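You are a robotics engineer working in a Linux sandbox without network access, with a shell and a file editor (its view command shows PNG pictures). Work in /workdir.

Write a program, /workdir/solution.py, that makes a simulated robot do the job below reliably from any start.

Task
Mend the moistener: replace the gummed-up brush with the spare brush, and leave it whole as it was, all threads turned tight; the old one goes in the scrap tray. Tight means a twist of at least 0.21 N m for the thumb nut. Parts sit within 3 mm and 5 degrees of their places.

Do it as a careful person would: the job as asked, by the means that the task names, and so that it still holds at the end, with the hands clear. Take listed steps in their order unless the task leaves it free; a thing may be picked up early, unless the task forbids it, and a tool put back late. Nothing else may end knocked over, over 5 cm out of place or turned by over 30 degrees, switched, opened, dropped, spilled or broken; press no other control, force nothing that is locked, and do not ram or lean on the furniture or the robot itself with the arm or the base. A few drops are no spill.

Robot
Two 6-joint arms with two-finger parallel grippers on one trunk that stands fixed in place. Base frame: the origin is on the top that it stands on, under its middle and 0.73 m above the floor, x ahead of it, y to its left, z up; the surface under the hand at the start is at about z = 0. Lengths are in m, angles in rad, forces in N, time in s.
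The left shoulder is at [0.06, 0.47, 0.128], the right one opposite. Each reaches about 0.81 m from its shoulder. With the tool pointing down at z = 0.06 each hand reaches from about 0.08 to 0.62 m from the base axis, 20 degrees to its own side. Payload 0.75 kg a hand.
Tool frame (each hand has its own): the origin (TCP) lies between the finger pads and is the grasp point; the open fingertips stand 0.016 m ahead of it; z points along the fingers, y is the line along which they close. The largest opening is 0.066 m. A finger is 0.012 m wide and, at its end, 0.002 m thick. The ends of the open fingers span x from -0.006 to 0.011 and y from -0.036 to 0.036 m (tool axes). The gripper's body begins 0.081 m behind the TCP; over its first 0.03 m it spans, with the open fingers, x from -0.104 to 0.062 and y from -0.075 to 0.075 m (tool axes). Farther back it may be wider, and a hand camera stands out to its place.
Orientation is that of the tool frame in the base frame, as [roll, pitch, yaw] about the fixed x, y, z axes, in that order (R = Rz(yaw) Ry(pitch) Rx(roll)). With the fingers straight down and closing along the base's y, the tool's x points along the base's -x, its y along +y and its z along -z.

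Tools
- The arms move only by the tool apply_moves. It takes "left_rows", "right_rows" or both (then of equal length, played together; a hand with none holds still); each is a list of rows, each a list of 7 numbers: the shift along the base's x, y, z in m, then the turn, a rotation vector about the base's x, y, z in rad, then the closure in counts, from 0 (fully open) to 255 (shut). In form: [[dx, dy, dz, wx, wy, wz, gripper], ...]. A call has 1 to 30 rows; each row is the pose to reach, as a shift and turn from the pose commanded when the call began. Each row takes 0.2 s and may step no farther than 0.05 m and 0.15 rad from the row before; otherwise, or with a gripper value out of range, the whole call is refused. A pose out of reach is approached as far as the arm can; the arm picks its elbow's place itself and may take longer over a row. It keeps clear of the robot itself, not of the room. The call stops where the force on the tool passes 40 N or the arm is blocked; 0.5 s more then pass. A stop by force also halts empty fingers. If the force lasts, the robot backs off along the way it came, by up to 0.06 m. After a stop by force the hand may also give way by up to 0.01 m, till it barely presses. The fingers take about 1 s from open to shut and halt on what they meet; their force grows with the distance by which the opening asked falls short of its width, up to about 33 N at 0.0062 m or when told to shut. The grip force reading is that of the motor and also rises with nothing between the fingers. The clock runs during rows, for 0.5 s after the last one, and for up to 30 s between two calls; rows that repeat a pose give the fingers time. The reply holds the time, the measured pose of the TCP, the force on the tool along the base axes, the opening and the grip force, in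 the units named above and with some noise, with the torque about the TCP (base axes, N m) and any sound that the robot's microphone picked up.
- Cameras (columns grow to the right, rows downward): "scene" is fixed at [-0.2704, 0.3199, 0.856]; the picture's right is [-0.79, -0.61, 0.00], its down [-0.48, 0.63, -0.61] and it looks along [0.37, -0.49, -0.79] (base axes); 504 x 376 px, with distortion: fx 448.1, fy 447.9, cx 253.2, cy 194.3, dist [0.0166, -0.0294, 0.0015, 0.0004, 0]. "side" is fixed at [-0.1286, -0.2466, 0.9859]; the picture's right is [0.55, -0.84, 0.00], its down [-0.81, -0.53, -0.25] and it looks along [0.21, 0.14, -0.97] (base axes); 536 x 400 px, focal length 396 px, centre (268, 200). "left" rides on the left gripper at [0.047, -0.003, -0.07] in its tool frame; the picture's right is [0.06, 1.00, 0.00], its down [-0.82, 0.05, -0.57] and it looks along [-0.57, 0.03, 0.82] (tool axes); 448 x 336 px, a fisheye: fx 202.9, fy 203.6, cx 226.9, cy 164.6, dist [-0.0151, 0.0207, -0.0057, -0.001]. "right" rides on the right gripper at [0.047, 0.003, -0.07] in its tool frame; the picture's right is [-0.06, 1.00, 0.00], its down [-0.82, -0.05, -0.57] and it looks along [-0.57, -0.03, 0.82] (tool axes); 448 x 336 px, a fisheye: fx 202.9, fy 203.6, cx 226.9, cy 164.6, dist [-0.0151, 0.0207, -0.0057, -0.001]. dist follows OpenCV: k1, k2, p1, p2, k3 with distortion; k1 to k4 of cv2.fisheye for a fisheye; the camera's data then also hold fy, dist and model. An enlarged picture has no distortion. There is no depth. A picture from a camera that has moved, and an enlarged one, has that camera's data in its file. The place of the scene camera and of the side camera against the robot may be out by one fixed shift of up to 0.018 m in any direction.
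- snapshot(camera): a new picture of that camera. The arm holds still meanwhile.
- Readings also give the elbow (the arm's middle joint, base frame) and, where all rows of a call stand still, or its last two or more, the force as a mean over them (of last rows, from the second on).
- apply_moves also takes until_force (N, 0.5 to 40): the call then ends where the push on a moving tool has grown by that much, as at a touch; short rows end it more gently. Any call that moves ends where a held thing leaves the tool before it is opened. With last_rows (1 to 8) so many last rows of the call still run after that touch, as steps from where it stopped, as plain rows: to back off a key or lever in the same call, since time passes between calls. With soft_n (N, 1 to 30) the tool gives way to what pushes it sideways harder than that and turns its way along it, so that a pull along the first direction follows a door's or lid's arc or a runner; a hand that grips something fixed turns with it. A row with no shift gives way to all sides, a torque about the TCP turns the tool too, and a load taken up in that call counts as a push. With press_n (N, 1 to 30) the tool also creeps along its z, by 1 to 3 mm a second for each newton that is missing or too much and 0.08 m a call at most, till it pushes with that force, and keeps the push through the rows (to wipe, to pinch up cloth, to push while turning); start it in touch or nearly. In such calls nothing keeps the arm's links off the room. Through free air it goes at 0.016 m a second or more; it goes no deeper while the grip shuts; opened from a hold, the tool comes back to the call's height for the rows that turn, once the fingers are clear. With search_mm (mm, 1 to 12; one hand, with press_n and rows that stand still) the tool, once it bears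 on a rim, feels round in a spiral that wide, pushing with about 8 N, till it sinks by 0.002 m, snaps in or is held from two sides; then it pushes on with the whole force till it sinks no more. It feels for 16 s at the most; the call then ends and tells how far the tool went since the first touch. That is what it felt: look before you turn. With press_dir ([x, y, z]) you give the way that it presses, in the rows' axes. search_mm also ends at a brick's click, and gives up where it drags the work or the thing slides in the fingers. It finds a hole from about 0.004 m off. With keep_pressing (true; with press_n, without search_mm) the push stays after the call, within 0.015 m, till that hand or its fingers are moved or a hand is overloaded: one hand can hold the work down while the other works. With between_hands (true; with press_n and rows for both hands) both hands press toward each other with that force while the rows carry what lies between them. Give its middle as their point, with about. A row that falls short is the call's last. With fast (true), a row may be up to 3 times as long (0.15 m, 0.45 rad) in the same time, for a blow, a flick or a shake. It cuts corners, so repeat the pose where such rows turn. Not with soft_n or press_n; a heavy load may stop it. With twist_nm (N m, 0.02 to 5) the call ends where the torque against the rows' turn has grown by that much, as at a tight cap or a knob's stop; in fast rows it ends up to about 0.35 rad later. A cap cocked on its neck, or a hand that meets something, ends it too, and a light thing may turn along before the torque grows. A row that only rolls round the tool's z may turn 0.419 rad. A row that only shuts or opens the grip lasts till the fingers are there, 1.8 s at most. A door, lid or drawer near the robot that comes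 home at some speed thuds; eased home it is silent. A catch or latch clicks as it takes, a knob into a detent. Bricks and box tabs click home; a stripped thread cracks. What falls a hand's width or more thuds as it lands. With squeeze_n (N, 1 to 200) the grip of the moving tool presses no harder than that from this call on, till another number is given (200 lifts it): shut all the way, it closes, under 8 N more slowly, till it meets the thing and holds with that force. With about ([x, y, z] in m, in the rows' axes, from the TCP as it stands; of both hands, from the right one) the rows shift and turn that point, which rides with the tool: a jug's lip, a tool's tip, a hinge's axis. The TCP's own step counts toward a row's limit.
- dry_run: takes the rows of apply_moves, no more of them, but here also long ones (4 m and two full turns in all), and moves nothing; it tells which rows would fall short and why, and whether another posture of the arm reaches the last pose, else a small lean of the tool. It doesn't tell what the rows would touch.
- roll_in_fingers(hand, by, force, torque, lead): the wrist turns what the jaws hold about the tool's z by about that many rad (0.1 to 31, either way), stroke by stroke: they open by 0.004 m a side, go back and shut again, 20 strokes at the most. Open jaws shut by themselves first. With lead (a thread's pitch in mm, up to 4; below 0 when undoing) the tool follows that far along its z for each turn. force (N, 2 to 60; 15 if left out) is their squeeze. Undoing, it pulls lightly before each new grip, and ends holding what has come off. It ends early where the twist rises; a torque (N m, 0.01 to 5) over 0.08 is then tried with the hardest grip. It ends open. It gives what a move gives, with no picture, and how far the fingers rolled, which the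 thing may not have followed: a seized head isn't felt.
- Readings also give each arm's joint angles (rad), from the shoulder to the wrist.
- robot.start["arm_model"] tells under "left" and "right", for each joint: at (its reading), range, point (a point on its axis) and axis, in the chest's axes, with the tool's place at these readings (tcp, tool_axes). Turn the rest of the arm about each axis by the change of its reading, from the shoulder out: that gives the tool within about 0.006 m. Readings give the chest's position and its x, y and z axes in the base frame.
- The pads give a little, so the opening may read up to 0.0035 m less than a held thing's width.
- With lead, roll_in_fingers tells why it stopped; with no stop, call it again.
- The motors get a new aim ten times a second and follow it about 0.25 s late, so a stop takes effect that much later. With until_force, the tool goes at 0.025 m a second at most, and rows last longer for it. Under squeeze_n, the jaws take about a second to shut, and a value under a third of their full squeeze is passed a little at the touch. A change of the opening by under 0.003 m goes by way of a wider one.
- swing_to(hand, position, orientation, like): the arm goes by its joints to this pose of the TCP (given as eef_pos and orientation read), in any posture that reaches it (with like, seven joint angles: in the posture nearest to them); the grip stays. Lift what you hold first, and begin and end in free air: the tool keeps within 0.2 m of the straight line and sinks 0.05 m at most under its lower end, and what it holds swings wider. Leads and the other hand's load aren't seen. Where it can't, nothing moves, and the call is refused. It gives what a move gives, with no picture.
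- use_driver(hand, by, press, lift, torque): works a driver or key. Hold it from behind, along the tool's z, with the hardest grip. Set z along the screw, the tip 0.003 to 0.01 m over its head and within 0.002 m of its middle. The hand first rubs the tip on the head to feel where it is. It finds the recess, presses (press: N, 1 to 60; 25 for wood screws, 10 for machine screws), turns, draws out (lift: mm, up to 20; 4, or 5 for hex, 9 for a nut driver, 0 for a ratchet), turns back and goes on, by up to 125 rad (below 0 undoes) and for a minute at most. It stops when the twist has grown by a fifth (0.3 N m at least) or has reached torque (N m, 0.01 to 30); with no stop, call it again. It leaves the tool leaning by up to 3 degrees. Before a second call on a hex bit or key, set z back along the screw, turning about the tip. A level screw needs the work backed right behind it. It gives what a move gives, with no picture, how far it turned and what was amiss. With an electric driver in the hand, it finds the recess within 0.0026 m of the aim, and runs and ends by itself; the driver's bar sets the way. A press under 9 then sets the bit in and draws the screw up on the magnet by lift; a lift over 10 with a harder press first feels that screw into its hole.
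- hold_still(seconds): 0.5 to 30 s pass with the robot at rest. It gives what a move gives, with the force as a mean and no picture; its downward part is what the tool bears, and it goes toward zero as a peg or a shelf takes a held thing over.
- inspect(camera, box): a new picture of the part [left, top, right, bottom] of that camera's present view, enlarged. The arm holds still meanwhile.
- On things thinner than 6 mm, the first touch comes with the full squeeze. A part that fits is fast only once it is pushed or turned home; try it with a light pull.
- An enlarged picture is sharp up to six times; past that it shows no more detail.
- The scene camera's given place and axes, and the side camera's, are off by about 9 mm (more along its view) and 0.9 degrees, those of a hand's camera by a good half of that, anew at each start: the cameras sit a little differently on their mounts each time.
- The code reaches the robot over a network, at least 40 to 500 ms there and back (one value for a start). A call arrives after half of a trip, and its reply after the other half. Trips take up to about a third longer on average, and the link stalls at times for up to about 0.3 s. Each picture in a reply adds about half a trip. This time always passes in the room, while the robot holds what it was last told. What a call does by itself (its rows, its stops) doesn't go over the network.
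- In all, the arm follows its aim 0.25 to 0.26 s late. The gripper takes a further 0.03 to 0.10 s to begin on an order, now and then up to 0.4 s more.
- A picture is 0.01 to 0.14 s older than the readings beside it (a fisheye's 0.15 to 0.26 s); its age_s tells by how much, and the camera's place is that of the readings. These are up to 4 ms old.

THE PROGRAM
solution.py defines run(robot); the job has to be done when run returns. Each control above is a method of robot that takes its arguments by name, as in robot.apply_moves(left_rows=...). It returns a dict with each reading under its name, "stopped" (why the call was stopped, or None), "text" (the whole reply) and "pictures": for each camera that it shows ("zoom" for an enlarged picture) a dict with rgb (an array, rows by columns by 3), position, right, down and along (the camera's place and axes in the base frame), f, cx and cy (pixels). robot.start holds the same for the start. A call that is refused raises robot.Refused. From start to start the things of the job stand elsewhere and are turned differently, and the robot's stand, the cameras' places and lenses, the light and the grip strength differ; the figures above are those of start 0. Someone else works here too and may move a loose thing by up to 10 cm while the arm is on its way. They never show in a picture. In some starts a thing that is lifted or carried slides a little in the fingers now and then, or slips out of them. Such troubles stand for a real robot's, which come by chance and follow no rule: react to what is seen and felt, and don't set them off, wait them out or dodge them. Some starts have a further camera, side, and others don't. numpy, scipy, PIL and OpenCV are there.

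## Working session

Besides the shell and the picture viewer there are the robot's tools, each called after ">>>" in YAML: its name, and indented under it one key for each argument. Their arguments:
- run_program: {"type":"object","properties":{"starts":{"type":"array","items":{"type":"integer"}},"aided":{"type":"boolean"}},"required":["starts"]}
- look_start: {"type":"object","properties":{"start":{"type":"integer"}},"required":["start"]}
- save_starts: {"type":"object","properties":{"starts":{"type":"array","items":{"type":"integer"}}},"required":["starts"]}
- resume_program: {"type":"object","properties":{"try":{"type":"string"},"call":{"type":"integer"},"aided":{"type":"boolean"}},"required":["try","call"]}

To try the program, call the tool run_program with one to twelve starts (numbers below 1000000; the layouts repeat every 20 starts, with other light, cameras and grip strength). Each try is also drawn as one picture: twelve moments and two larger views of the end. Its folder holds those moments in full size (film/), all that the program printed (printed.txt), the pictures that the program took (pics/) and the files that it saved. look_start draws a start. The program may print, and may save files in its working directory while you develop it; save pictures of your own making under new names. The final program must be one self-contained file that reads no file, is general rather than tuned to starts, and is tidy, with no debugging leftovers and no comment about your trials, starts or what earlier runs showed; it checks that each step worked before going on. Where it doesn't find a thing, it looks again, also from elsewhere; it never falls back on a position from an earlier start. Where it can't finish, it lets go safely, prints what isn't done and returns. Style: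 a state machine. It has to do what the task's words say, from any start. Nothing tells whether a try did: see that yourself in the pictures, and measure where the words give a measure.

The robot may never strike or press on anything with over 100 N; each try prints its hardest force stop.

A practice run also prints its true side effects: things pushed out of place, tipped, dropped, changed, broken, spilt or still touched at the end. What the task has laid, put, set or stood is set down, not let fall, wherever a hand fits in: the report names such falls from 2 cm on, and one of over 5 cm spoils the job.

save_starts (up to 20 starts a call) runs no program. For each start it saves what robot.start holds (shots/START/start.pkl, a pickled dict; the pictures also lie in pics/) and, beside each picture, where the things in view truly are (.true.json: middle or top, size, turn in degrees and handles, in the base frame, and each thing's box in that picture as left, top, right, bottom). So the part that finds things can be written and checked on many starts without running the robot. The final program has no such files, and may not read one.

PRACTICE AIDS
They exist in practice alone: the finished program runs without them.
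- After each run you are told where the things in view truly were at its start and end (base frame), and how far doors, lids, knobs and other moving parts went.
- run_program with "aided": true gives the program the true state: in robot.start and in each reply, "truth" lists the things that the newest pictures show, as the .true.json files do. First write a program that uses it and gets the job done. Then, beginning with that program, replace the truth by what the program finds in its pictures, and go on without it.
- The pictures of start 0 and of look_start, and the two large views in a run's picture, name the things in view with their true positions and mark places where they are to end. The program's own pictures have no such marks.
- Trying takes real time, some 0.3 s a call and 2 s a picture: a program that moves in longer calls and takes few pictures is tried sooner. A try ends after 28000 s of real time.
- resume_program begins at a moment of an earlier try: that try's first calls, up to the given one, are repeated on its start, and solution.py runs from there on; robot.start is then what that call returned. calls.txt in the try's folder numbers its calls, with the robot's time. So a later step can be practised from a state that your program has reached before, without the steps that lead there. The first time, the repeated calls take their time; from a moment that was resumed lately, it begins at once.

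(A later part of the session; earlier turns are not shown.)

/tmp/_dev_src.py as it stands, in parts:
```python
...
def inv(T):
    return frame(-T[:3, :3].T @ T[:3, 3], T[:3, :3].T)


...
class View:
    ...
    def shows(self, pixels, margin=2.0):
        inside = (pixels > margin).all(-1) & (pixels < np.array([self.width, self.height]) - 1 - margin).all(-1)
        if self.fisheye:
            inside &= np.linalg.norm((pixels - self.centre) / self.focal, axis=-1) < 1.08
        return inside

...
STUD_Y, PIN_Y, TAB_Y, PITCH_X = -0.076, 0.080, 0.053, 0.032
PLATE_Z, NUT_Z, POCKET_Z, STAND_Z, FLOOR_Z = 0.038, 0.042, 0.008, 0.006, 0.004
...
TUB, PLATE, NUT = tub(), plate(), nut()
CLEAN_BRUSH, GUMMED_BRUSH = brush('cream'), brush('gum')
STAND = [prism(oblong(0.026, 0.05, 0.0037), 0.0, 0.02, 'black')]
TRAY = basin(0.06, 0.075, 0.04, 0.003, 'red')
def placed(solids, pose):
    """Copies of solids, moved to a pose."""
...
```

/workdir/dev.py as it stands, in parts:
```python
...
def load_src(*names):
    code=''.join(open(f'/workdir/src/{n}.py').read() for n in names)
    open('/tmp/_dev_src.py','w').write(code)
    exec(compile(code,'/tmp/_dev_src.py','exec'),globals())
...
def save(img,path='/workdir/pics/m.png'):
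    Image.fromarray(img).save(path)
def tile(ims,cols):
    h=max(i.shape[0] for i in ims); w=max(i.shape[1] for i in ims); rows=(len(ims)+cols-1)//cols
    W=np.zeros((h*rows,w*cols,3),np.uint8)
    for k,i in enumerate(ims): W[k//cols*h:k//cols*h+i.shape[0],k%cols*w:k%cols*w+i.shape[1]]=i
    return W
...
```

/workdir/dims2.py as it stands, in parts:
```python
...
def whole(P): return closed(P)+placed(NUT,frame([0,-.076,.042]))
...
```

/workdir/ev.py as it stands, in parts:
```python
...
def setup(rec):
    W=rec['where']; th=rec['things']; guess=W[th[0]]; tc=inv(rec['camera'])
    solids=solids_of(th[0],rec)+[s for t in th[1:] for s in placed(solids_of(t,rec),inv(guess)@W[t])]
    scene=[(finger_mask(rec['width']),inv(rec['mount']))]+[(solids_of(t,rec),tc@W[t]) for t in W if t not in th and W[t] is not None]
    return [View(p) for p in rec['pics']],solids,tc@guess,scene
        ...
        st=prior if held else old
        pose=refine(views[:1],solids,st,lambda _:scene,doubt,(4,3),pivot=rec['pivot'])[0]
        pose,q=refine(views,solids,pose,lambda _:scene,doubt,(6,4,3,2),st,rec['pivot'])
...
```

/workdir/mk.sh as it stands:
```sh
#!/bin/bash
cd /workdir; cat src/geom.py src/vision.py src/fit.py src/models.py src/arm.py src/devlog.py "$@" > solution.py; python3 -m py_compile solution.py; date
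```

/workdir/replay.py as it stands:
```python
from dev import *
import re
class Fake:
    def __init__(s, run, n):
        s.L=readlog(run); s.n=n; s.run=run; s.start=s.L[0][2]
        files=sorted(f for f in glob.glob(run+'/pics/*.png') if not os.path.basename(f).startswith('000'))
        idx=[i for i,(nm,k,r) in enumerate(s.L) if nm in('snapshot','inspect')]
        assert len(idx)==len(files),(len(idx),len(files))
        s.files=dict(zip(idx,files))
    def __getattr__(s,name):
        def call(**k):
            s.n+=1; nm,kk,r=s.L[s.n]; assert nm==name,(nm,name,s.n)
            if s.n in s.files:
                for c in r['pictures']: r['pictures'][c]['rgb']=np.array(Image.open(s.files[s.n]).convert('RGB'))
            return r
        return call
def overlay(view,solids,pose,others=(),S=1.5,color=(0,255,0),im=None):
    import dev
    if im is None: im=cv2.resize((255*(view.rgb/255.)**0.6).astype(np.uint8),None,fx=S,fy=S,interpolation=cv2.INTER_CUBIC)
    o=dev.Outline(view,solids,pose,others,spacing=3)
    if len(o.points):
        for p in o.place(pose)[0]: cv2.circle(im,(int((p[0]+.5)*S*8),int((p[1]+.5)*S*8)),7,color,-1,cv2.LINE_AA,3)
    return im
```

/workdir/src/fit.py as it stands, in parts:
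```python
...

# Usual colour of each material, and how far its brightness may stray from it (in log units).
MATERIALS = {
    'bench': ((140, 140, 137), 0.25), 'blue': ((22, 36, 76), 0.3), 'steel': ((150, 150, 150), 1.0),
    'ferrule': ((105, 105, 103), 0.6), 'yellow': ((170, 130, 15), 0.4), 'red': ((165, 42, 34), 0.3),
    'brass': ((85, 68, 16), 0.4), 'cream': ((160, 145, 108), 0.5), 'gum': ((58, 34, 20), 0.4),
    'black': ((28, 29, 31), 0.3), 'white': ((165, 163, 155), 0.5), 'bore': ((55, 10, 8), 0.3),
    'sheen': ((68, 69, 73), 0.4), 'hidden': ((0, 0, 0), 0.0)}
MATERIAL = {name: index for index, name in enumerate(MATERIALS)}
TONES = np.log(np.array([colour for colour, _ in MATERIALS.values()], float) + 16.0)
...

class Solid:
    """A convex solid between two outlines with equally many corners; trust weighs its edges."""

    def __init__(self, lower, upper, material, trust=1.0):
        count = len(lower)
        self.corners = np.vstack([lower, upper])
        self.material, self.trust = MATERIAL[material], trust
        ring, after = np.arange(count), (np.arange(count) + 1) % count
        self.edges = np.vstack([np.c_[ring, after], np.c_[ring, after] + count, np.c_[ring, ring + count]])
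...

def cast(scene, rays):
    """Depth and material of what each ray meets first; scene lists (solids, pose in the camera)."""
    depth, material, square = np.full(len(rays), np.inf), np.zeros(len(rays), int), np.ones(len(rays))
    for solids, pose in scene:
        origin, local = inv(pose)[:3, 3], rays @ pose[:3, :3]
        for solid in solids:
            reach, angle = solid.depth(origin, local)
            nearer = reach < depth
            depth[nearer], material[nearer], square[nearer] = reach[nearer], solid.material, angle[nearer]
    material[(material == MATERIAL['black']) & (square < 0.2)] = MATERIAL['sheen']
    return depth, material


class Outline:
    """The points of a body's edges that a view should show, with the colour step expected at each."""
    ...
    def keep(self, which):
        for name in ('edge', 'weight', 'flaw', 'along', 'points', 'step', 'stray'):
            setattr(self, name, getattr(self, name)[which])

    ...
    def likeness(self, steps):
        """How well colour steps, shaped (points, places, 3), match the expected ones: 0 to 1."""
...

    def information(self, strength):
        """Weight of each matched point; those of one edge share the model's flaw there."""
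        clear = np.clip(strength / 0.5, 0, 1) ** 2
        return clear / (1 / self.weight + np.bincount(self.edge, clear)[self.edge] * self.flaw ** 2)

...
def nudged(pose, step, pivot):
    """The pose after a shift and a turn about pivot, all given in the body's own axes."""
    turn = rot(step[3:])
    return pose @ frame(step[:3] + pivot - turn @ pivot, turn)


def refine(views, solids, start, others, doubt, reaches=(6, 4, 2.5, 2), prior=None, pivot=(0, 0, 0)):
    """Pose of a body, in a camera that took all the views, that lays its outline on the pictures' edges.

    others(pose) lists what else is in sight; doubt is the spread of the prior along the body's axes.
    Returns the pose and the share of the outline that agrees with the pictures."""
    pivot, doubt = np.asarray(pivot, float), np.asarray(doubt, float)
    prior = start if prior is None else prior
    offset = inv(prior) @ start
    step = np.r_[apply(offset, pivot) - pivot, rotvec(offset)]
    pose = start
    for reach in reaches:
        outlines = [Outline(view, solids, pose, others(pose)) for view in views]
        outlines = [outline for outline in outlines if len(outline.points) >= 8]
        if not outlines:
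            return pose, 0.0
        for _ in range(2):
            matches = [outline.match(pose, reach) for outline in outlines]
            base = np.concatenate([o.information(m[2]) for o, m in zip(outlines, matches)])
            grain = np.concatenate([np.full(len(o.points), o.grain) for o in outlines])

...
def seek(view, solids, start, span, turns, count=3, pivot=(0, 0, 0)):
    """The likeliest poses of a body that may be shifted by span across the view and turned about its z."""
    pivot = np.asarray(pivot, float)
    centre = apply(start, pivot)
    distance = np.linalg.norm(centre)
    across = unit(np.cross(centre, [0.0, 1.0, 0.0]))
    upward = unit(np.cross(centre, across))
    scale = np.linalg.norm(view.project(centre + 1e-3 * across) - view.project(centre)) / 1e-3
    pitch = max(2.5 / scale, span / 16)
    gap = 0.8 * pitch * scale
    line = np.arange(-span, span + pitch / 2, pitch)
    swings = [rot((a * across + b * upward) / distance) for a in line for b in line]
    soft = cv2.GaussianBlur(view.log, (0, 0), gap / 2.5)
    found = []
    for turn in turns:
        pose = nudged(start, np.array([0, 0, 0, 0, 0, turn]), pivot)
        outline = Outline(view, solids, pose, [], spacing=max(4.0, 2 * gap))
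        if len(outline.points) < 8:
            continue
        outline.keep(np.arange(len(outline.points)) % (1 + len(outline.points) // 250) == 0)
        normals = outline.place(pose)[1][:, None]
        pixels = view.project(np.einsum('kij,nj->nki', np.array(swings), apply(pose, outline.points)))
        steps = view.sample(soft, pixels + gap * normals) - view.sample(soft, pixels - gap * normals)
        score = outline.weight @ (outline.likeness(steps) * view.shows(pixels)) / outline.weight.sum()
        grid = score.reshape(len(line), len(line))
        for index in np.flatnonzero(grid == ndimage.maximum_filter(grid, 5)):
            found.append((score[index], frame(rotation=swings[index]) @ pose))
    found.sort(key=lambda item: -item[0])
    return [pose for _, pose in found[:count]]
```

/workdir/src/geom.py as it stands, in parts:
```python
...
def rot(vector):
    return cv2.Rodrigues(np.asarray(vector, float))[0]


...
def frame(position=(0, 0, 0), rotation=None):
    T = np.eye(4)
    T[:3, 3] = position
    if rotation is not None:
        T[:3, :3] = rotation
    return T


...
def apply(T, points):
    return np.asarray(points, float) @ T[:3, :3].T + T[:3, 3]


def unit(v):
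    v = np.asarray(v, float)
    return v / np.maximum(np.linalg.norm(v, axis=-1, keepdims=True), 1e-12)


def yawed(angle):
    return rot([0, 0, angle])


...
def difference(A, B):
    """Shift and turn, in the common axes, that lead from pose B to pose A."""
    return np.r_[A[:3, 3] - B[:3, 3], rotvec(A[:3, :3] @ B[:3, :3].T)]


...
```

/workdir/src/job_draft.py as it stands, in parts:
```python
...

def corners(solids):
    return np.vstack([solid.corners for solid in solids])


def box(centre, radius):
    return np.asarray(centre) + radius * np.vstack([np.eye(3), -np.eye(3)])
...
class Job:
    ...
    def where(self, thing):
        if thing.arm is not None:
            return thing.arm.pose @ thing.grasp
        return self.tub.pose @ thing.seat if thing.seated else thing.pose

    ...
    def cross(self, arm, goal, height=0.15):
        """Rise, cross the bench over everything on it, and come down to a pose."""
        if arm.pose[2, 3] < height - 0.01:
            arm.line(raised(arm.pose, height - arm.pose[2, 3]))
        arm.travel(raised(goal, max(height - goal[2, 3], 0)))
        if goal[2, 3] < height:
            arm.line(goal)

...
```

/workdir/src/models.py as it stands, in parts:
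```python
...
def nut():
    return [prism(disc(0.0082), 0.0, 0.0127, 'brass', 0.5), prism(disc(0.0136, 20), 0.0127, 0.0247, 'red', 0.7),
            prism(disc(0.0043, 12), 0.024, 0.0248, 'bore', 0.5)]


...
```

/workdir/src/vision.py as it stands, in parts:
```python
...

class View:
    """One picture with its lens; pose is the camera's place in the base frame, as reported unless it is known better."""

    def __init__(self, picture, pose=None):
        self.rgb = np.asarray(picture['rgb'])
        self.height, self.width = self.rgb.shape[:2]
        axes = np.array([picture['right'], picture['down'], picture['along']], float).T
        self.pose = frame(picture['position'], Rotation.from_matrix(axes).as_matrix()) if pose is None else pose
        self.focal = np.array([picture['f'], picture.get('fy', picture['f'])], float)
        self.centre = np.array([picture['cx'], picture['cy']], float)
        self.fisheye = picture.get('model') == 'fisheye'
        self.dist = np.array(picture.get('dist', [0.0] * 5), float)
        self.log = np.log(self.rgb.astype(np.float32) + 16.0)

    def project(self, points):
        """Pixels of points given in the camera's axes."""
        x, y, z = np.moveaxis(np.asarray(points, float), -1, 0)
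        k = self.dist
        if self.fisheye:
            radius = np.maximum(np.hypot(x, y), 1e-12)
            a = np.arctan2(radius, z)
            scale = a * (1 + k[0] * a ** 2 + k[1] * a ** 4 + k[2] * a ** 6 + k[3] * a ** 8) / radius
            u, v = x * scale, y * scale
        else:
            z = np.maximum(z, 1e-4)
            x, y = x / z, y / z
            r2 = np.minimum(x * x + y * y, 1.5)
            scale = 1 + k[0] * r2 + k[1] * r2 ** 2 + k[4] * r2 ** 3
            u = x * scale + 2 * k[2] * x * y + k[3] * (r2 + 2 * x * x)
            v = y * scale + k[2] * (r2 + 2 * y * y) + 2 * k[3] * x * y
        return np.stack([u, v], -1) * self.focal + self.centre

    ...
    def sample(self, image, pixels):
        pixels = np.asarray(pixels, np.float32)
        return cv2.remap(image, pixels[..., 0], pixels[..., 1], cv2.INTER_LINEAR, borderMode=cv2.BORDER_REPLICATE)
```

View /workdir/pics/m.png

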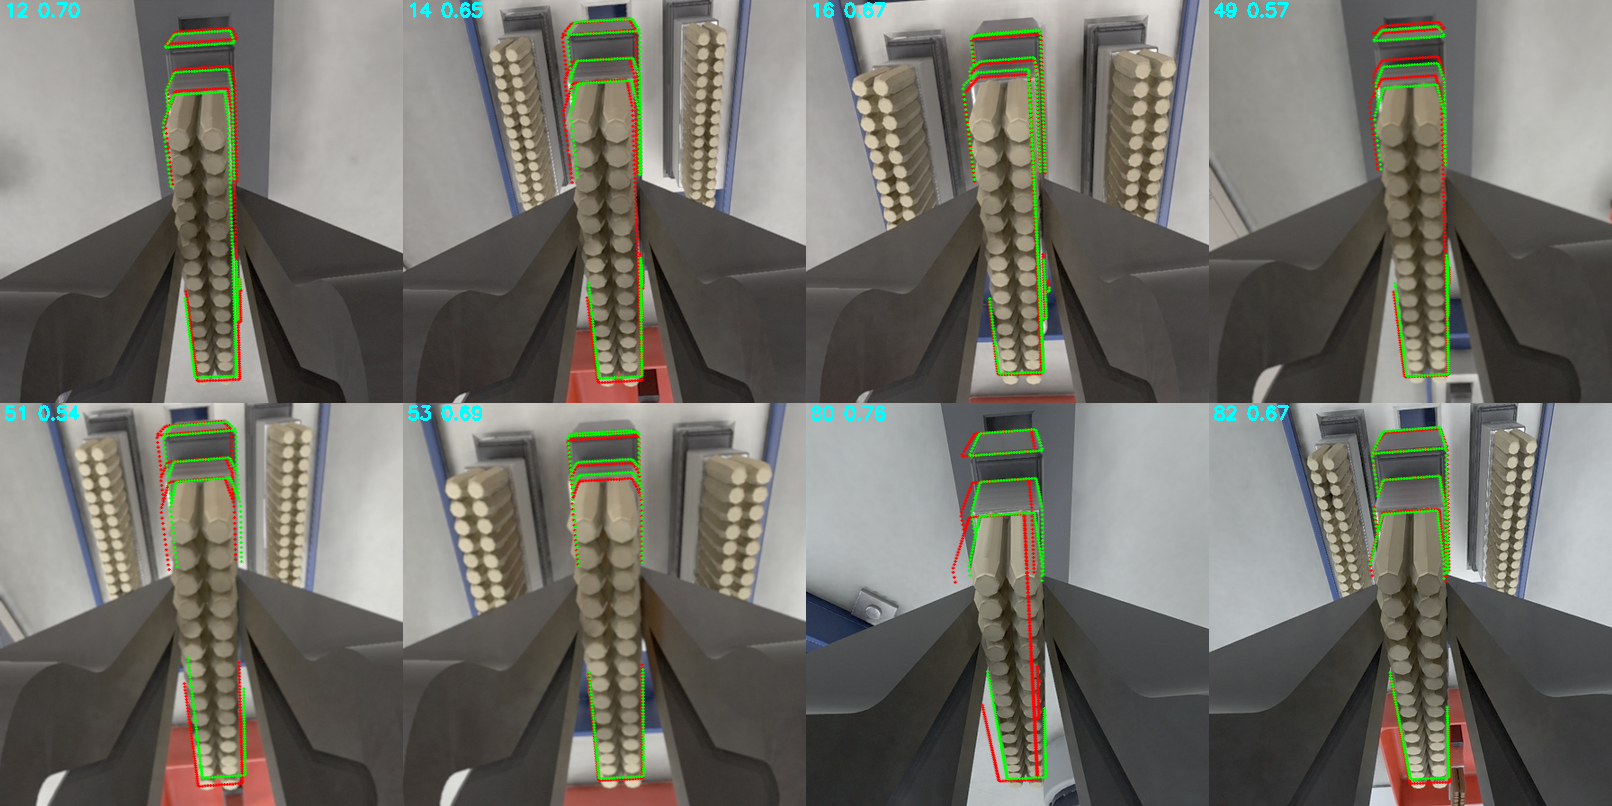

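```bash
cd /workdir && sed -i 's/disc(0.0136, 20)/disc(0.01385, 20)/' src/models.py && cat > col.py <<'EOF'
from ev import *
names=list(MATERIALS)
acc={n:[] for n in names}; bench={}
for i,rec in enumerate(data):
    if rec['result'][1]<0.7 or rec['held']: continue
    if rec['run'][-1] in '037' and rec['state'] in('seat_nut','seat_plate','fetch_nut'): continue
    views,solids,prior,scene=setup(rec); pose=inv(rec['camera'])@rec['result'][0]
    v=views[0]
    g=np.stack(np.meshgrid(np.arange(0,v.width,2),np.arange(0,v.height,2)),-1).astype(float)
    rays=v.rays(g.reshape(-1,2))
    d,m=cast([(solids,pose)]+scene[:1],rays); d2,m2=cast([(solids,pose)]+scene,rays)
    m=np.where(d2<d-1e-4,MATERIAL['hidden'],m).reshape(g.shape[:2])
    ok=v.shows(g,0); log=cv2.GaussianBlur(v.log,(0,0),0.8)[::2,::2]; light=log.mean(-1)
    bright=ok&(light>np.percentile(light[ok],55)); ref=np.median(log[bright],0)
    bench.setdefault((rec['run'][-1],rec['arm']),[]).append(ref)
    down=(rec['camera'][:3,:3]@rays.T)[2].reshape(m.shape)<-0.8
    for k,n in enumerate(names):
        sel=ndimage.binary_erosion(m==k)&ok
        if n=='bench': sel&=down&(m2.reshape(m.shape)==0)
        p=log[sel]-ref
        if len(p): acc[n].append(p[np.random.permutation(len(p))[:300]])
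for k,v in bench.items(): print(k,np.exp(np.mean(v,0))-16,np.std(v,0).round(2))
B=np.array([[1,1,1],[1,0,-1],[-.5,1,-.5]],float)/np.array([[3],[1],[1]])
for n in names:
    if not acc[n]: continue
    p=np.vstack(acc[n])@B.T
    print('%-8s'%n,len(p),'light',np.percentile(p[:,0],[3,16,50,84,97]).round(2),'r-b',np.percentile(p[:,1],[3,16,50,84,97]).round(2),'g',np.percentile(p[:,2],[3,16,50,84,97]).round(2),'tone',((TONES[MATERIAL[n]]-TONES[0])@B.T).round(2))
EOF
python3 col.py
```

```text
('0', 'right') [166.4939 162.2178 156.5493] [0.07 0.08 0.08]
('0', 'left') [154.657  155.8052 154.4816] [0.09 0.08 0.09]
('1', 'left') [145.2167 147.6346 146.3956] [0.05 0.06 0.06]
('3', 'right') [153.7059 150.656  142.8237] [0.06 0.07 0.07]
('3', 'left') [178.2012 175.5223 168.3041] [0.1  0.12 0.13]
('5', 'right') [145.6632 151.5832 152.1062] [0.04 0.04 0.04]
('5', 'left') [159.0684 148.8224 137.5025] [0.09 0.09 0.1 ]
('6', 'right') [154.3273 154.6646 148.4042] [0.04 0.04 0.04]
('6', 'left') [142.4598 139.5246 133.722 ] [0.1  0.11 0.12]
('7', 'right') [132.6395 143.6401 152.0698] [0.05 0.05 0.05]
('7', 'left') [134.1601 143.2898 147.1545] [0.09 0.1  0.11]
bench    21000 light [-0.5  -0.22 -0.05  0.07  0.18] r-b [-0.08 -0.04 -0.01  0.    0.03] g [-0.01 -0.    0.    0.01  0.02] tone [0. 0. 0.]
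blue     7133 light [-1.84 -1.54 -1.05 -0.73 -0.53] r-b [-0.99 -0.76 -0.6  -0.39 -0.27] g [-0.18 -0.14 -0.13 -0.1  -0.07] tone [-1.01 -0.9  -0.14]
steel    11625 light [-0.59 -0.26 -0.01  0.29  0.43] r-b [-0.11 -0.06 -0.03  0.    0.05] g [-0.03 -0.02 -0.01 -0.01  0.  ] tone [ 0.07 -0.02 -0.01]
ferrule  6675 light [-1.12 -0.88 -0.69 -0.43  0.2 ] r-b [-0.07 -0.03  0.01  0.06  0.11] g [-0.02 -0.01 -0.    0.01  0.02] tone [-0.25 -0.   -0.  ]
yellow   7121 light [-1.18 -0.55 -0.21 -0.09  0.01] r-b [0.7  0.94 1.16 1.3  1.42] g [0.17 0.29 0.4  0.47 0.51] tone [-0.5   1.77  0.64]
red      3358 light [-1.48 -0.97 -0.64 -0.51 -0.42] r-b [0.71 0.9  1.12 1.26 1.51] g [-0.48 -0.43 -0.41 -0.37 -0.32] tone [-0.65  1.27 -0.5 ]
cream    15588 light [-1.07 -0.73 -0.31  0.03  0.19] r-b [0.17 0.21 0.26 0.32 0.42] g [0.04 0.05 0.06 0.08 0.1 ] tone [-0.02  0.33  0.08]
gum      6787 light [-1.7  -1.4  -1.11 -0.82 -0.62] r-b [0.22 0.4  0.52 0.63 0.75] g [-0.05 -0.03 -0.02  0.    0.02] tone [-1.11  0.7  -0.04]
black    3662 light [-1.51 -1.21 -1.01 -0.89 -0.77] r-b [-0.09 -0.08 -0.07 -0.05 -0.02] g [-0.03 -0.03 -0.02 -0.01 -0.  ] tone [-1.23 -0.09 -0.02]
white    5596 light [-1.07 -0.76 -0.05  0.22  0.34] r-b [-0.03 -0.02 -0.    0.01  0.03] g [-0.01 -0.    0.    0.01  0.02] tone [0.13 0.04 0.01]
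bore     112 light [-1.29 -1.23 -1.12 -0.85 -0.4 ] r-b [0.04 0.14 0.57 1.17 1.35] g [-0.46 -0.42 -0.25 -0.08 -0.03] tone [-1.48  1.07 -0.47]
hidden   21000 light [-1.9  -1.57 -1.24 -0.51  0.11] r-b [-0.09 -0.04  0.01  0.05  0.92] g [-0.37 -0.03 -0.01  0.    0.02] tone [-2.27 -0.02 -0.01]
```

```bash
cd /workdir && python3 - <<'EOF'
s=open('src/fit.py').read()
a=s.index("# Usual colour"); b=s.index("class Solid")
s=s[:a]+'''# Each material against the bench, in log units: brightness, warmth, greenness, and how far the brightness strays.
MATERIALS = {
    'bench': (0.0, 0.0, 0.0, 0.25), 'blue': (-1.05, -0.7, -0.13, 0.35), 'steel': (0.05, -0.02, 0.0, 1.0),
    'ferrule': (-0.4, 0.0, 0.0, 0.6), 'yellow': (-0.35, 1.35, 0.46, 0.4), 'red': (-0.68, 1.15, -0.43, 0.3),
    'brass': (-0.9, 1.0, 0.33, 0.4), 'cream': (-0.2, 0.28, 0.065, 0.5), 'gum': (-1.1, 0.56, -0.025, 0.4),
    'black': (-1.2, -0.07, -0.02, 0.3), 'white': (0.08, 0.0, 0.0, 0.5), 'bore': (-1.4, 1.0, -0.4, 0.4),
    'sheen': (-0.62, -0.06, -0.02, 0.4), 'hidden': (-2.0, 0.0, 0.0, 0.1)}
MATERIAL = {name: index for index, name in enumerate(MATERIALS)}
TINTS, STRAY = np.array(list(MATERIALS.values()))[:, :3], np.array(list(MATERIALS.values()))[:, 3]
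TONES = TINTS @ np.linalg.inv(TO_TINT)
MODEL_ERROR = 0.00015


'''+s[b:]
# factor the soft edge score out of seek
s=s.replace('''    def information(self, strength):''','''    def fitness(self, poses, gap):
        """A rough score for each of many nearby poses, from colour steps taken gap pixels to each side."""
        soft = self.view.blurred(gap / 2.5)
        normals = self.place(poses[len(poses) // 2])[1][:, None]
        pixels = self.view.project(apply_all(poses, self.points))
        steps = self.view.sample(soft, pixels + gap * normals) - self.view.sample(soft, pixels - gap * normals)
        return self.weight @ (self.likeness(steps) * self.view.shows(pixels)) / self.weight.sum()

    def information(self, strength):''')
a=s.index("    swings = [rot(")
s=s[:a]+'''    swings = np.array([frame(rotation=rot((a * across + b * upward) / distance)) for a in line for b in line])
    found = []
    for turn in turns:
        pose = nudged(start, np.array([0, 0, 0, 0, 0, turn]), pivot)
        outline = Outline(view, solids, pose, [], spacing=max(4.0, 2 * gap))
        if len(outline.points) >= 8:
            outline.keep(np.arange(len(outline.points)) % (1 + len(outline.points) // 250) == 0)
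            grid = outline.fitness(swings @ pose, gap).reshape(len(line), len(line))
            found += [(grid.flat[k], swings[k] @ pose) for k in np.flatnonzero(grid == ndimage.maximum_filter(grid, 5))]
    return [pose for _, pose in sorted(found, key=lambda item: -item[0])[:count]]
'''
s=s.replace("def refine(views, solids, start, others, doubt,","def refine(views, solids, start, scene, doubt,")
s=s.replace("others(pose) lists what else is in sight","scene lists what else is in sight")
s=s.replace("Outline(view, solids, pose, others(pose))","Outline(view, solids, pose, scene)")
open('src/fit.py','w').write(s)

s=open('src/geom.py').read()
s=s.replace('''def unit(v):''','''def apply_all(poses, points):
    """The points at each of many poses, shaped (points, poses, 3)."""
    return np.einsum('kij,nj->nki', poses[:, :3, :3], points) + poses[:, :3, 3]


def unit(v):''')
open('src/geom.py','w').write(s)

s=open('src/vision.py').read()
s=s.replace('''class View:
    """One picture with its lens; pose is the camera's place in the base frame, as reported unless it is known better."""

    def __init__(self, picture, pose=None):
        self.rgb = np.asarray(picture['rgb'])
''','''TO_TINT = np.array([[1 / 3, 1.0, -0.5], [1 / 3, 0.0, 1.0], [1 / 3, -1.0, -0.5]])    # log RGB to brightness, warmth, greenness


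class View:
    """One picture with its lens. pose is the camera's place in the base frame, as reported unless it is known better;
    an enlarged picture takes the bench's colour from the whole picture."""

    def __init__(self, picture, pose=None, whole=None):
        self.rgb = np.asarray(picture['rgb'])
''')
s=s.replace('''        self.log = np.log(self.rgb.astype(np.float32) + 16.0)
''','''        self.log = np.log(self.rgb.astype(np.float32) + 16.0)
        self.bench = self.bench_colour() if whole is None else whole.bench

    def grid(self, step):
        return np.stack(np.meshgrid(np.arange(0, self.width, step), np.arange(0, self.height, step)), -1).astype(float)

    def bench_colour(self):
        pixels = self.grid(6)
        slope = self.rays(pixels) @ self.pose[2, :3]
        colours = self.log[::6, ::6][self.shows(pixels) & (slope < np.median(slope))]
        light = colours.mean(1)
        return np.median(colours[light >= np.percentile(light, 45)], 0)

    def blurred(self, sigma):
        return cv2.GaussianBlur(self.log, (0, 0), sigma)

    def tints(self):
        return (self.blurred(0.7) - self.bench) @ TO_TINT
''')
open('src/vision.py','w').write(s)
EOF
cat > src/find.py <<'EOF'

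# ---------------------------------------------------------------- finding a body anywhere and in any pose

class Evidence:
    """For each pixel of a view, how much better each material explains it than the things known to be in sight."""

    def __init__(self, view, scene):
        self.view = view
        spread = np.c_[STRAY + 0.15, 0.06 + 0.24 * np.abs(TINTS[:, 1]), 0.03 + 0.22 * np.abs(TINTS[:, 2])]
        misfit = (((view.tints()[:, :, None] - TINTS) / spread).astype(np.float32) ** 2).sum(-1)
        self.fits = np.exp(-0.125 * misfit ** 2 / (1 + 0.1 * misfit))
        pixels, size = view.grid(3), (view.width, view.height)
        depth, material = (a.reshape(pixels.shape[:2]) for a in cast(scene, view.rays(pixels.reshape(-1, 2))))
        enlarged = lambda image: cv2.resize(image.astype(np.float32), size, interpolation=cv2.INTER_NEAREST)
        self.depth = enlarged(np.minimum(ndimage.maximum_filter(depth, 3), 9.0))
        self.open = (enlarged(material != MATERIAL['hidden']) > 0) & view.shows(view.grid(1), 0)
        self.known = enlarged(ndimage.maximum_filter(material > 0, 5)) > 0
        blur = 3 + 2 * int(view.focal[0] / 200)
        explained = np.max([enlarged(ndimage.maximum_filter(material == k, blur)) * self.fits[..., k] for k in np.unique(material)], 0)
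        self.gain = (self.fits - np.maximum(explained, 0.3)[..., None]) * self.open[..., None]

    def patches(self, material):
        """Middle and area, in pixels, of each unexplained patch of a material."""
        mask = (self.gain[..., MATERIAL[material]] > 0.2).astype(np.uint8)
        _, _, stats, middles = cv2.connectedComponentsWithStats(cv2.morphologyEx(mask, cv2.MORPH_CLOSE, np.ones((3, 3), np.uint8)))
        return [(middle, area) for middle, area in zip(middles[1:], stats[1:, cv2.CC_STAT_AREA]) if area >= 6]

    def read(self, table, skin, poses):
        """A table's value under each point of a skin at each pose, and the pixels that the point covers (0 if unseen)."""
        points, materials, patch = skin
        seen = apply_all(poses, points)
        distance, pixels = np.linalg.norm(seen, axis=-1), self.view.project(seen)
        u, v = np.moveaxis(np.clip(pixels.round(), 0, [self.view.width - 1, self.view.height - 1]).astype(int), -1, 0)
        visible = self.view.shows(pixels, 0) & self.open[v, u] & (distance < self.depth[v, u] + 0.012)
        return table[v, u, materials[:, None]], visible * patch * (self.view.focal[0] / distance) ** 2

    def score(self, skin, poses):
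        gain, cover = self.read(self.gain, skin, poses)
        return (gain * cover).sum(0)

    def colouring(self, skin, pose):
        """How well the worst of a body's main materials shows where it should: 0 to 1."""
        fits, cover = (a[:, 0] for a in self.read(self.fits, skin, pose[None]))
        parts = [skin[1] == k for k in np.unique(skin[1]) if cover[skin[1] == k].sum() > 0.04 * cover.sum()]
        return min((np.average(fits[part], weights=cover[part]) for part in parts), default=0.0)


def skin_of(solids, pose, count=32):
    """Evenly spread points of a body's side that faces the camera, their materials, and the area that each stands for."""
    seen = apply(pose, corners(solids))
    along = unit(seen.mean(0))
    across = unit(np.cross(along, [0.0, 1.0, 0.0]))
    axes = np.array([across, np.cross(along, across)])
    flat = seen @ axes.T / (seen @ along)[:, None]
    low, size = flat.min(0), np.ptp(flat, axis=0)
    share = (np.stack(np.meshgrid(np.arange(count), np.arange(count)), -1).reshape(-1, 2) + 0.5) / count
    rays = unit(along + (low + share * size) @ axes)
    depth, material = cast([(solids, pose)], rays)
    hit = np.isfinite(depth)
    return apply(inv(pose), rays[hit] * depth[hit, None]), material[hit], size.prod() * (seen.mean(0) @ along / count) ** 2


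def anneal(evidence, solids, pose, pivot, scene, looseness):
    """Shake a rough pose, ever more gently, toward the one that suits the colours and edges best."""
    random = np.random.default_rng(0)
    for scale in (1.0, 0.7, 0.5, 0.35, 0.25):
        centre = apply(pose, pivot)
        distance, skin = np.linalg.norm(centre), skin_of(solids, pose, 24)
        shifts = scale * (0.003 * random.normal(size=(161, 3)) + 0.04 * random.normal(size=(161, 1)) * centre)
        turns = scale * looseness * random.normal(size=(161, 3))
        shifts[80] = turns[80] = 0.0
        poses = np.array([frame(shift) @ nudged(pose, np.r_[0, 0, 0, turn], pivot) for shift, turn in zip(shifts, turns)])
        score = evidence.score(skin, poses)
        score /= max(score.max(), 0.1 * len(skin[0]) * skin[2] * (evidence.view.focal[0] / distance) ** 2)
        gap = max(1.5, scale * 0.005 * evidence.view.focal[0] / distance)
        outline = Outline(evidence.view, solids, pose, scene, spacing=max(5.0, 2 * gap))
        if len(outline.points) >= 8:
            score += 2 * outline.fitness(poses, gap)
        pose = poses[score.argmax()]
    return pose


def hunt(view, solids, mark, turns, levels, scene, allowed):
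    """Poses in the base frame, each with its merit and the best first, at which a view seems to show a body.

    The body has a patch of the material mark, one of the turns, and its lowest point on one of the levels."""
    evidence, origin, to_camera = Evidence(view, scene), view.pose[:3, 3], inv(view.pose)
    marked = corners([solid for solid in solids if solid.material == MATERIAL[mark]])
    pivot, sides = marked.mean(0), np.sort(np.ptp(marked, axis=0))
    found = []
    for middle, area in sorted(evidence.patches(mark), key=lambda patch: -patch[1]):
        ray = view.pose[:3, :3] @ view.rays(middle)
        reach = lambda height: origin + ray * (height - origin[2]) / min(ray[2], -0.05)
        place = reach(np.median(levels) + pivot[2])
        share = area * (np.linalg.norm(place - origin) / view.focal[0]) ** 2 / (sides[1] * sides[2])
        if not allowed(place) or not 0.08 < share < 4.0 or len(found) >= 12:
            continue
        rough = []
        for turn in turns:
            skin = skin_of(solids, to_camera @ frame(place - turn @ pivot, turn))
            shown = skin[0][skin[1] == MATERIAL[mark]]
            if len(shown) >= 3:
                spot, low = turn @ shown.mean(0), (corners(solids) @ turn[2]).min()
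                poses = np.array([to_camera @ frame(reach(level - low + spot[2]) - spot, turn) for level in levels])
                score = evidence.score(skin, poses)
                rough.append((score.max(), poses[score.argmax()]))
        rough.sort(key=lambda item: -item[0])
        starts = []
        for _, pose in rough:
            if len(starts) < 2 + len(levels) and all(np.linalg.norm(difference(pose, other)[3:]) > 0.4 for other in starts):
                starts.append(pose)
        looseness = np.array([0.16, 0.16, 0.12] if len(levels) > 1 else [0.03, 0.03, 0.12])
        for pose in starts:
            pose = anneal(evidence, solids, pose, pivot, scene, looseness)
            pose, agreement = refine([view], solids, pose, scene, [0.01] * 3 + list(looseness), (5, 4, 3, 2), pivot=pivot)
            found.append((view.pose @ pose, agreement * min(1.0, evidence.colouring(skin_of(solids, pose), pose) / 0.55)))
    return sorted(found, key=lambda item: -item[1])


class BenchMap:
    """Where the bench has been seen bare, and how high the unknown things on the rest of it may be."""
    ORIGIN, CELL, SHAPE = np.array([-0.15, -0.75]), 0.01, (90, 150)

    def __init__(self):
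        self.bare, self.covered = np.zeros(self.SHAPE, bool), np.zeros(self.SHAPE, bool)
        self.room, self.height = np.zeros(self.SHAPE), np.zeros(self.SHAPE)
        self.cells = np.moveaxis(np.indices(self.SHAPE), 0, -1) * self.CELL + self.ORIGIN

    def add(self, view, scene):
        evidence, tints = Evidence(view, scene), view.tints()
        slope = np.hypot(*np.gradient(cv2.GaussianBlur(tints[..., 0], (0, 0), 1.0)))
        plain = (np.abs(tints - [-0.12, -0.01, 0.0]) < [0.45, 0.07, 0.04]).all(-1) & (slope < 0.03)
        seen = apply(inv(view.pose), np.dstack([self.cells, np.zeros(self.SHAPE)]))
        pixels = view.project(seen)
        at = lambda mask: view.sample(ndimage.minimum_filter(mask, 3).astype(np.float32), pixels) > 0.5
        steep = view.pose[2, 3] > 0.55 * np.linalg.norm(seen, axis=-1)
        valid = view.shows(pixels) & steep & (seen[..., 2] > 0.01) & at(evidence.open & ~evidence.known)
        self.bare |= ndimage.binary_opening(valid & at(plain), np.ones((4, 4)))
        self.covered |= valid & ~at(plain)
        self.room = self.CELL * ndimage.distance_transform_edt(self.bare)
        self.height = 2 * self.CELL * ndimage.distance_transform_edt(ndimage.binary_closing(self.covered) & ~self.bare)

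    def at(self, table, points):
        index = np.clip(((points[..., :2] - self.ORIGIN) / self.CELL).round().astype(int), 0, np.array(self.SHAPE) - 1)
        return table[index[..., 0], index[..., 1]]
EOF
python3 - <<'EOF'
s=open('/workdir/src/fit.py').read()
s=s.replace('''def cast(scene, rays):''','''def corners(solids):
    return np.vstack([solid.corners for solid in solids])


def cast(scene, rays):''')
open('/workdir/src/fit.py','w').write(s)
s=open('/workdir/ev.py').read()
s=s.replace("lambda _:scene","scene")
open('/workdir/ev.py','w').write(s)
EOF
cat > th.py <<'EOF'
from dev import *
load_src('geom','vision','fit','models','find')
from dev import *
from replay import overlay
WHOLE=TUB+placed(PLATE,frame([0,0,PLATE_Z]))+placed(NUT,frame([0,STUD_Y,NUT_Z]))+[s for k in(-1,0,1) for s in placed(CLEAN_BRUSH if k else GUMMED_BRUSH,frame([k*PITCH_X,0,POCKET_Z]))]
SP=CLEAN_BRUSH+placed(STAND,frame([0,0,-STAND_Z]))
ok=lambda p:-0.05<p[0]<0.6 and abs(p[1])<0.6
ims=[]
for s in map(int,sys.argv[1:]):
    st=pickle.load(open(f'shots/{s}/start.pkl','rb'))
    T={t['name']:t for f in glob.glob(f'shots/{s}/pics/*.true.json') for t in json.load(open(f))}
    for cam in('scene','side'):
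        v=View(st['pictures'][cam]); scene=[]; out=[]
        for name,sol,mark,n in(('keeper plate',WHOLE,'yellow',24),('scrap tray',TRAY,'red',12),('spare brush',SP,'cream',12)):
            t0=time.time()
            f=hunt(v,sol,mark,[yawed(k*np.pi/12) for k in range(n)],[0.0],scene,ok)
            if name not in T: continue
            c=np.array(T[name]['centre'][:2]); good=[x for x in f if np.linalg.norm(x[0][:2,3]-c)<0.045]; bad=[x for x in f if np.linalg.norm(x[0][:2,3]-c)>=0.045]
            yaw=lambda p:(np.degrees(np.arctan2(p[1,0],p[0,0]))-T[name]['yaw']-90+n*7.5)%(n*15)-n*7.5
            out.append('%s %s false %.2f (%.1fs)'%(name[:6],'%.2f d%2.0f y%4.0f'%(good[0][1],1000*np.linalg.norm(good[0][0][:2,3]-c),yaw(good[0][0])) if good else '------ none --',bad[0][1] if bad else 0,time.time()-t0))
            if good: scene=scene+[(sol,inv(v.pose)@good[0][0])]
        print(s,cam[:4],' | '.join(out),flush=True)
        if cam=='scene': B=BenchMap()
        B.add(v,scene)
    im=np.dstack([B.height/0.2*255,B.bare*150,B.covered*80]).clip(0,255).astype(np.uint8)[::-1,::-1]
    ims.append(cv2.resize(im,None,fx=2.5,fy=2.5,interpolation=cv2.INTER_NEAREST))
save(tile(ims,4),f'/workdir/pics/m{sys.argv[1]}.png')
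EOF
python3 -c "
import json;print(type(json.load(open('/workdir/shots/0/pics/000_scene.true.json'))))"
(python3 th.py 0 1 2 3 4 5 6 7 8 9 > /tmp/a.txt 2>&1 &  python3 th.py 10 11 12 13 14 15 16 17 18 19 > /tmp/b.txt 2>&1; wait); cat /tmp/a.txt /tmp/b.txt
```

```text
<class 'dict'>
Traceback (most recent call last):
  File "/workdir/th.py", line 11, in <module>
    T={t['name']:t for f in glob.glob(f'shots/{s}/pics/*.true.json') for t in json.load(open(f))}
       ~^^^^^^^^
TypeError: string indices must be integers, not 'str'
Traceback (most recent call last):
  File "/workdir/th.py", line 11, in <module>
    T={t['name']:t for f in glob.glob(f'shots/{s}/pics/*.true.json') for t in json.load(open(f))}
       ~^^^^^^^^
TypeError: string indices must be integers, not 'str'
```

```bash
cd /workdir && ls && wc -l src/*.py && cat mk.sh && cat src/geom.py src/vision.py
```

```text
__pycache__
an1.py
an2.py
an3.py
an4.py
col.py
common.py
dev.py
devrun.py
devrun_draft.py
dims.py
dims2.py
ev.py
exp1.py
exp10.py
exp2.py
exp3.py
exp4.py
exp5.py
exp6.py
exp7.py
exp8.py
exp9.py
fing.py
fing2.py
meas015.pkl
mk.sh
mont.py
pics
r1.py
r2.py
reach.py
replay.py
resume.pkl
runs
shots
showlog.py
solution.py
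src
start0
th.py
thunt.py
tools_list.py
  189 src/arm.py
   43 src/devlog.py
  145 src/find.py
  248 src/fit.py
   94 src/geom.py
  325 src/job.py
  375 src/job_draft.py
   79 src/models.py
   78 src/vision.py
 1576 total
#!/bin/bash
cd /workdir; cat src/geom.py src/vision.py src/fit.py src/models.py src/arm.py src/devlog.py "$@" > solution.py; python3 -m py_compile solution.py; date
import numpy as np
import cv2
from scipy import ndimage
from scipy.spatial.transform import Rotation

# ---------------------------------------------------------------- geometry

def rot(vector):
    return cv2.Rodrigues(np.asarray(vector, float))[0]


def rotvec(matrix):
    return Rotation.from_matrix(matrix[:3, :3]).as_rotvec()


def frame(position=(0, 0, 0), rotation=None):
    T = np.eye(4)
    T[:3, 3] = position
    if rotation is not None:
        T[:3, :3] = rotation
    return T


def inv(T):
    return frame(-T[:3, :3].T @ T[:3, 3], T[:3, :3].T)


def apply(T, points):
    return np.asarray(points, float) @ T[:3, :3].T + T[:3, 3]


def apply_all(poses, points):
    """The points at each of many poses, shaped (points, poses, 3)."""
    return np.einsum('kij,nj->nki', poses[:, :3, :3], points) + poses[:, :3, 3]


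def unit(v):
    v = np.asarray(v, float)
    return v / np.maximum(np.linalg.norm(v, axis=-1, keepdims=True), 1e-12)


def yawed(angle):
    return rot([0, 0, angle])


def pointing_down(yaw):
    """Tool axes with the fingers down and the hand camera looking toward the heading yaw."""
    return yawed(yaw) @ np.diag([-1.0, 1.0, -1.0])


def difference(A, B):
    """Shift and turn, in the common axes, that lead from pose B to pose A."""
    return np.r_[A[:3, 3] - B[:3, 3], rotvec(A[:3, :3] @ B[:3, :3].T)]


def moved(T, step):
    return frame(T[:3, 3] + step[:3], rot(step[3:]) @ T[:3, :3])


class Chain:
    """Kinematics of one arm, from the robot's own description."""
    JOINTS = [0, 1, 3, 4, 5, 6]

    def __init__(self, model, chest):
        pick = lambda key: np.array(model[key], float)[self.JOINTS]
        self.at, self.range = pick('at'), pick('range')
        self.points = apply(chest, pick('point'))
        self.axes = unit(pick('axis') @ chest[:3, :3].T)
        axes = Rotation.from_matrix(np.array(model['tool_axes']).T).as_matrix()
        self.home = chest @ frame(model['tcp'], axes)

    def forward(self, q, jacobian=False):
        T, lines = np.eye(4), []
        for point, axis, angle in zip(self.points, self.axes, q - self.at):
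            lines.append((apply(T, point), T[:3, :3] @ axis))
            R = rot(axis * angle)
            T = T @ frame(point - R @ point, R)
        T = T @ self.home
        if not jacobian:
            return T
        return T, np.array([np.r_[np.cross(a, T[:3, 3] - p), a] for p, a in lines]).T

    def inverse(self, T, q):
        """Joint angles near q for the pose T, and whether they reach it."""
        q = np.array(q, float)
        for _ in range(60):
            now, J = self.forward(q, True)
            error = difference(T, now)
            if np.abs(error).max() < 1e-6:
                return q, True
            step = J.T @ np.linalg.solve(J @ J.T + 1e-6 * np.eye(6), error)
            step *= min(1.0, 0.3 / max(np.abs(step).max(), 1e-9))
            q = np.clip(q + step, self.range[:, 0], self.range[:, 1])
        return q, False

# ---------------------------------------------------------------- cameras

TO_TINT = np.array([[1 / 3, 1.0, -0.5], [1 / 3, 0.0, 1.0], [1 / 3, -1.0, -0.5]])    # log RGB to brightness, warmth, greenness


class View:
    """One picture with its lens. pose is the camera's place in the base frame, as reported unless it is known better;
    an enlarged picture takes the bench's colour from the whole picture."""

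    def __init__(self, picture, pose=None, whole=None):
        self.rgb = np.asarray(picture['rgb'])
        self.height, self.width = self.rgb.shape[:2]
        axes = np.array([picture['right'], picture['down'], picture['along']], float).T
        self.pose = frame(picture['position'], Rotation.from_matrix(axes).as_matrix()) if pose is None else pose
        self.focal = np.array([picture['f'], picture.get('fy', picture['f'])], float)
        self.centre = np.array([picture['cx'], picture['cy']], float)
        self.fisheye = picture.get('model') == 'fisheye'
        self.dist = np.array(picture.get('dist', [0.0] * 5), float)
        self.log = np.log(self.rgb.astype(np.float32) + 16.0)
        self.bench = self.bench_colour() if whole is None else whole.bench

    def grid(self, step):
        return np.stack(np.meshgrid(np.arange(0, self.width, step), np.arange(0, self.height, step)), -1).astype(float)

    def bench_colour(self):
        pixels = self.grid(6)
        slope = self.rays(pixels) @ self.pose[2, :3]
        colours = self.log[::6, ::6][self.shows(pixels) & (slope < np.median(slope))]
        light = colours.mean(1)
        return np.median(colours[light >= np.percentile(light, 45)], 0)

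    def blurred(self, sigma):
        return cv2.GaussianBlur(self.log, (0, 0), sigma)

    def tints(self):
        return (self.blurred(0.7) - self.bench) @ TO_TINT

    def project(self, points):
        """Pixels of points given in the camera's axes."""
        x, y, z = np.moveaxis(np.asarray(points, float), -1, 0)
        k = self.dist
        if self.fisheye:
            radius = np.maximum(np.hypot(x, y), 1e-12)
            a = np.arctan2(radius, z)
            scale = a * (1 + k[0] * a ** 2 + k[1] * a ** 4 + k[2] * a ** 6 + k[3] * a ** 8) / radius
            u, v = x * scale, y * scale
        else:
            z = np.maximum(z, 1e-4)
            x, y = x / z, y / z
            r2 = np.minimum(x * x + y * y, 1.5)
            scale = 1 + k[0] * r2 + k[1] * r2 ** 2 + k[4] * r2 ** 3
            u = x * scale + 2 * k[2] * x * y + k[3] * (r2 + 2 * x * x)
            v = y * scale + k[2] * (r2 + 2 * y * y) + 2 * k[3] * x * y
        return np.stack([u, v], -1) * self.focal + self.centre

    def rays(self, pixels):
        """Unit rays, in the camera's axes, through pixels."""
        pixels = np.asarray(pixels, float)
        plain = (pixels - self.centre) / self.focal
        for _ in range(6):
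            angle = np.maximum(np.linalg.norm(plain, axis=-1, keepdims=True), 1e-9)
            if self.fisheye:
                rays = np.concatenate([plain / angle * np.sin(angle), np.cos(angle)], -1)
            else:
                rays = unit(np.concatenate([plain, np.ones_like(angle)], -1))
            plain = plain + (pixels - self.project(rays)) / self.focal
        return rays

    def shows(self, pixels, margin=2.0):
        inside = (pixels > margin).all(-1) & (pixels < np.array([self.width, self.height]) - 1 - margin).all(-1)
        if self.fisheye:
            inside &= np.linalg.norm((pixels - self.centre) / self.focal, axis=-1) < 1.08
        return inside

    def sample(self, image, pixels):
        pixels = np.asarray(pixels, np.float32)
        return cv2.remap(image, pixels[..., 0], pixels[..., 1], cv2.INTER_LINEAR, borderMode=cv2.BORDER_REPLICATE)
```

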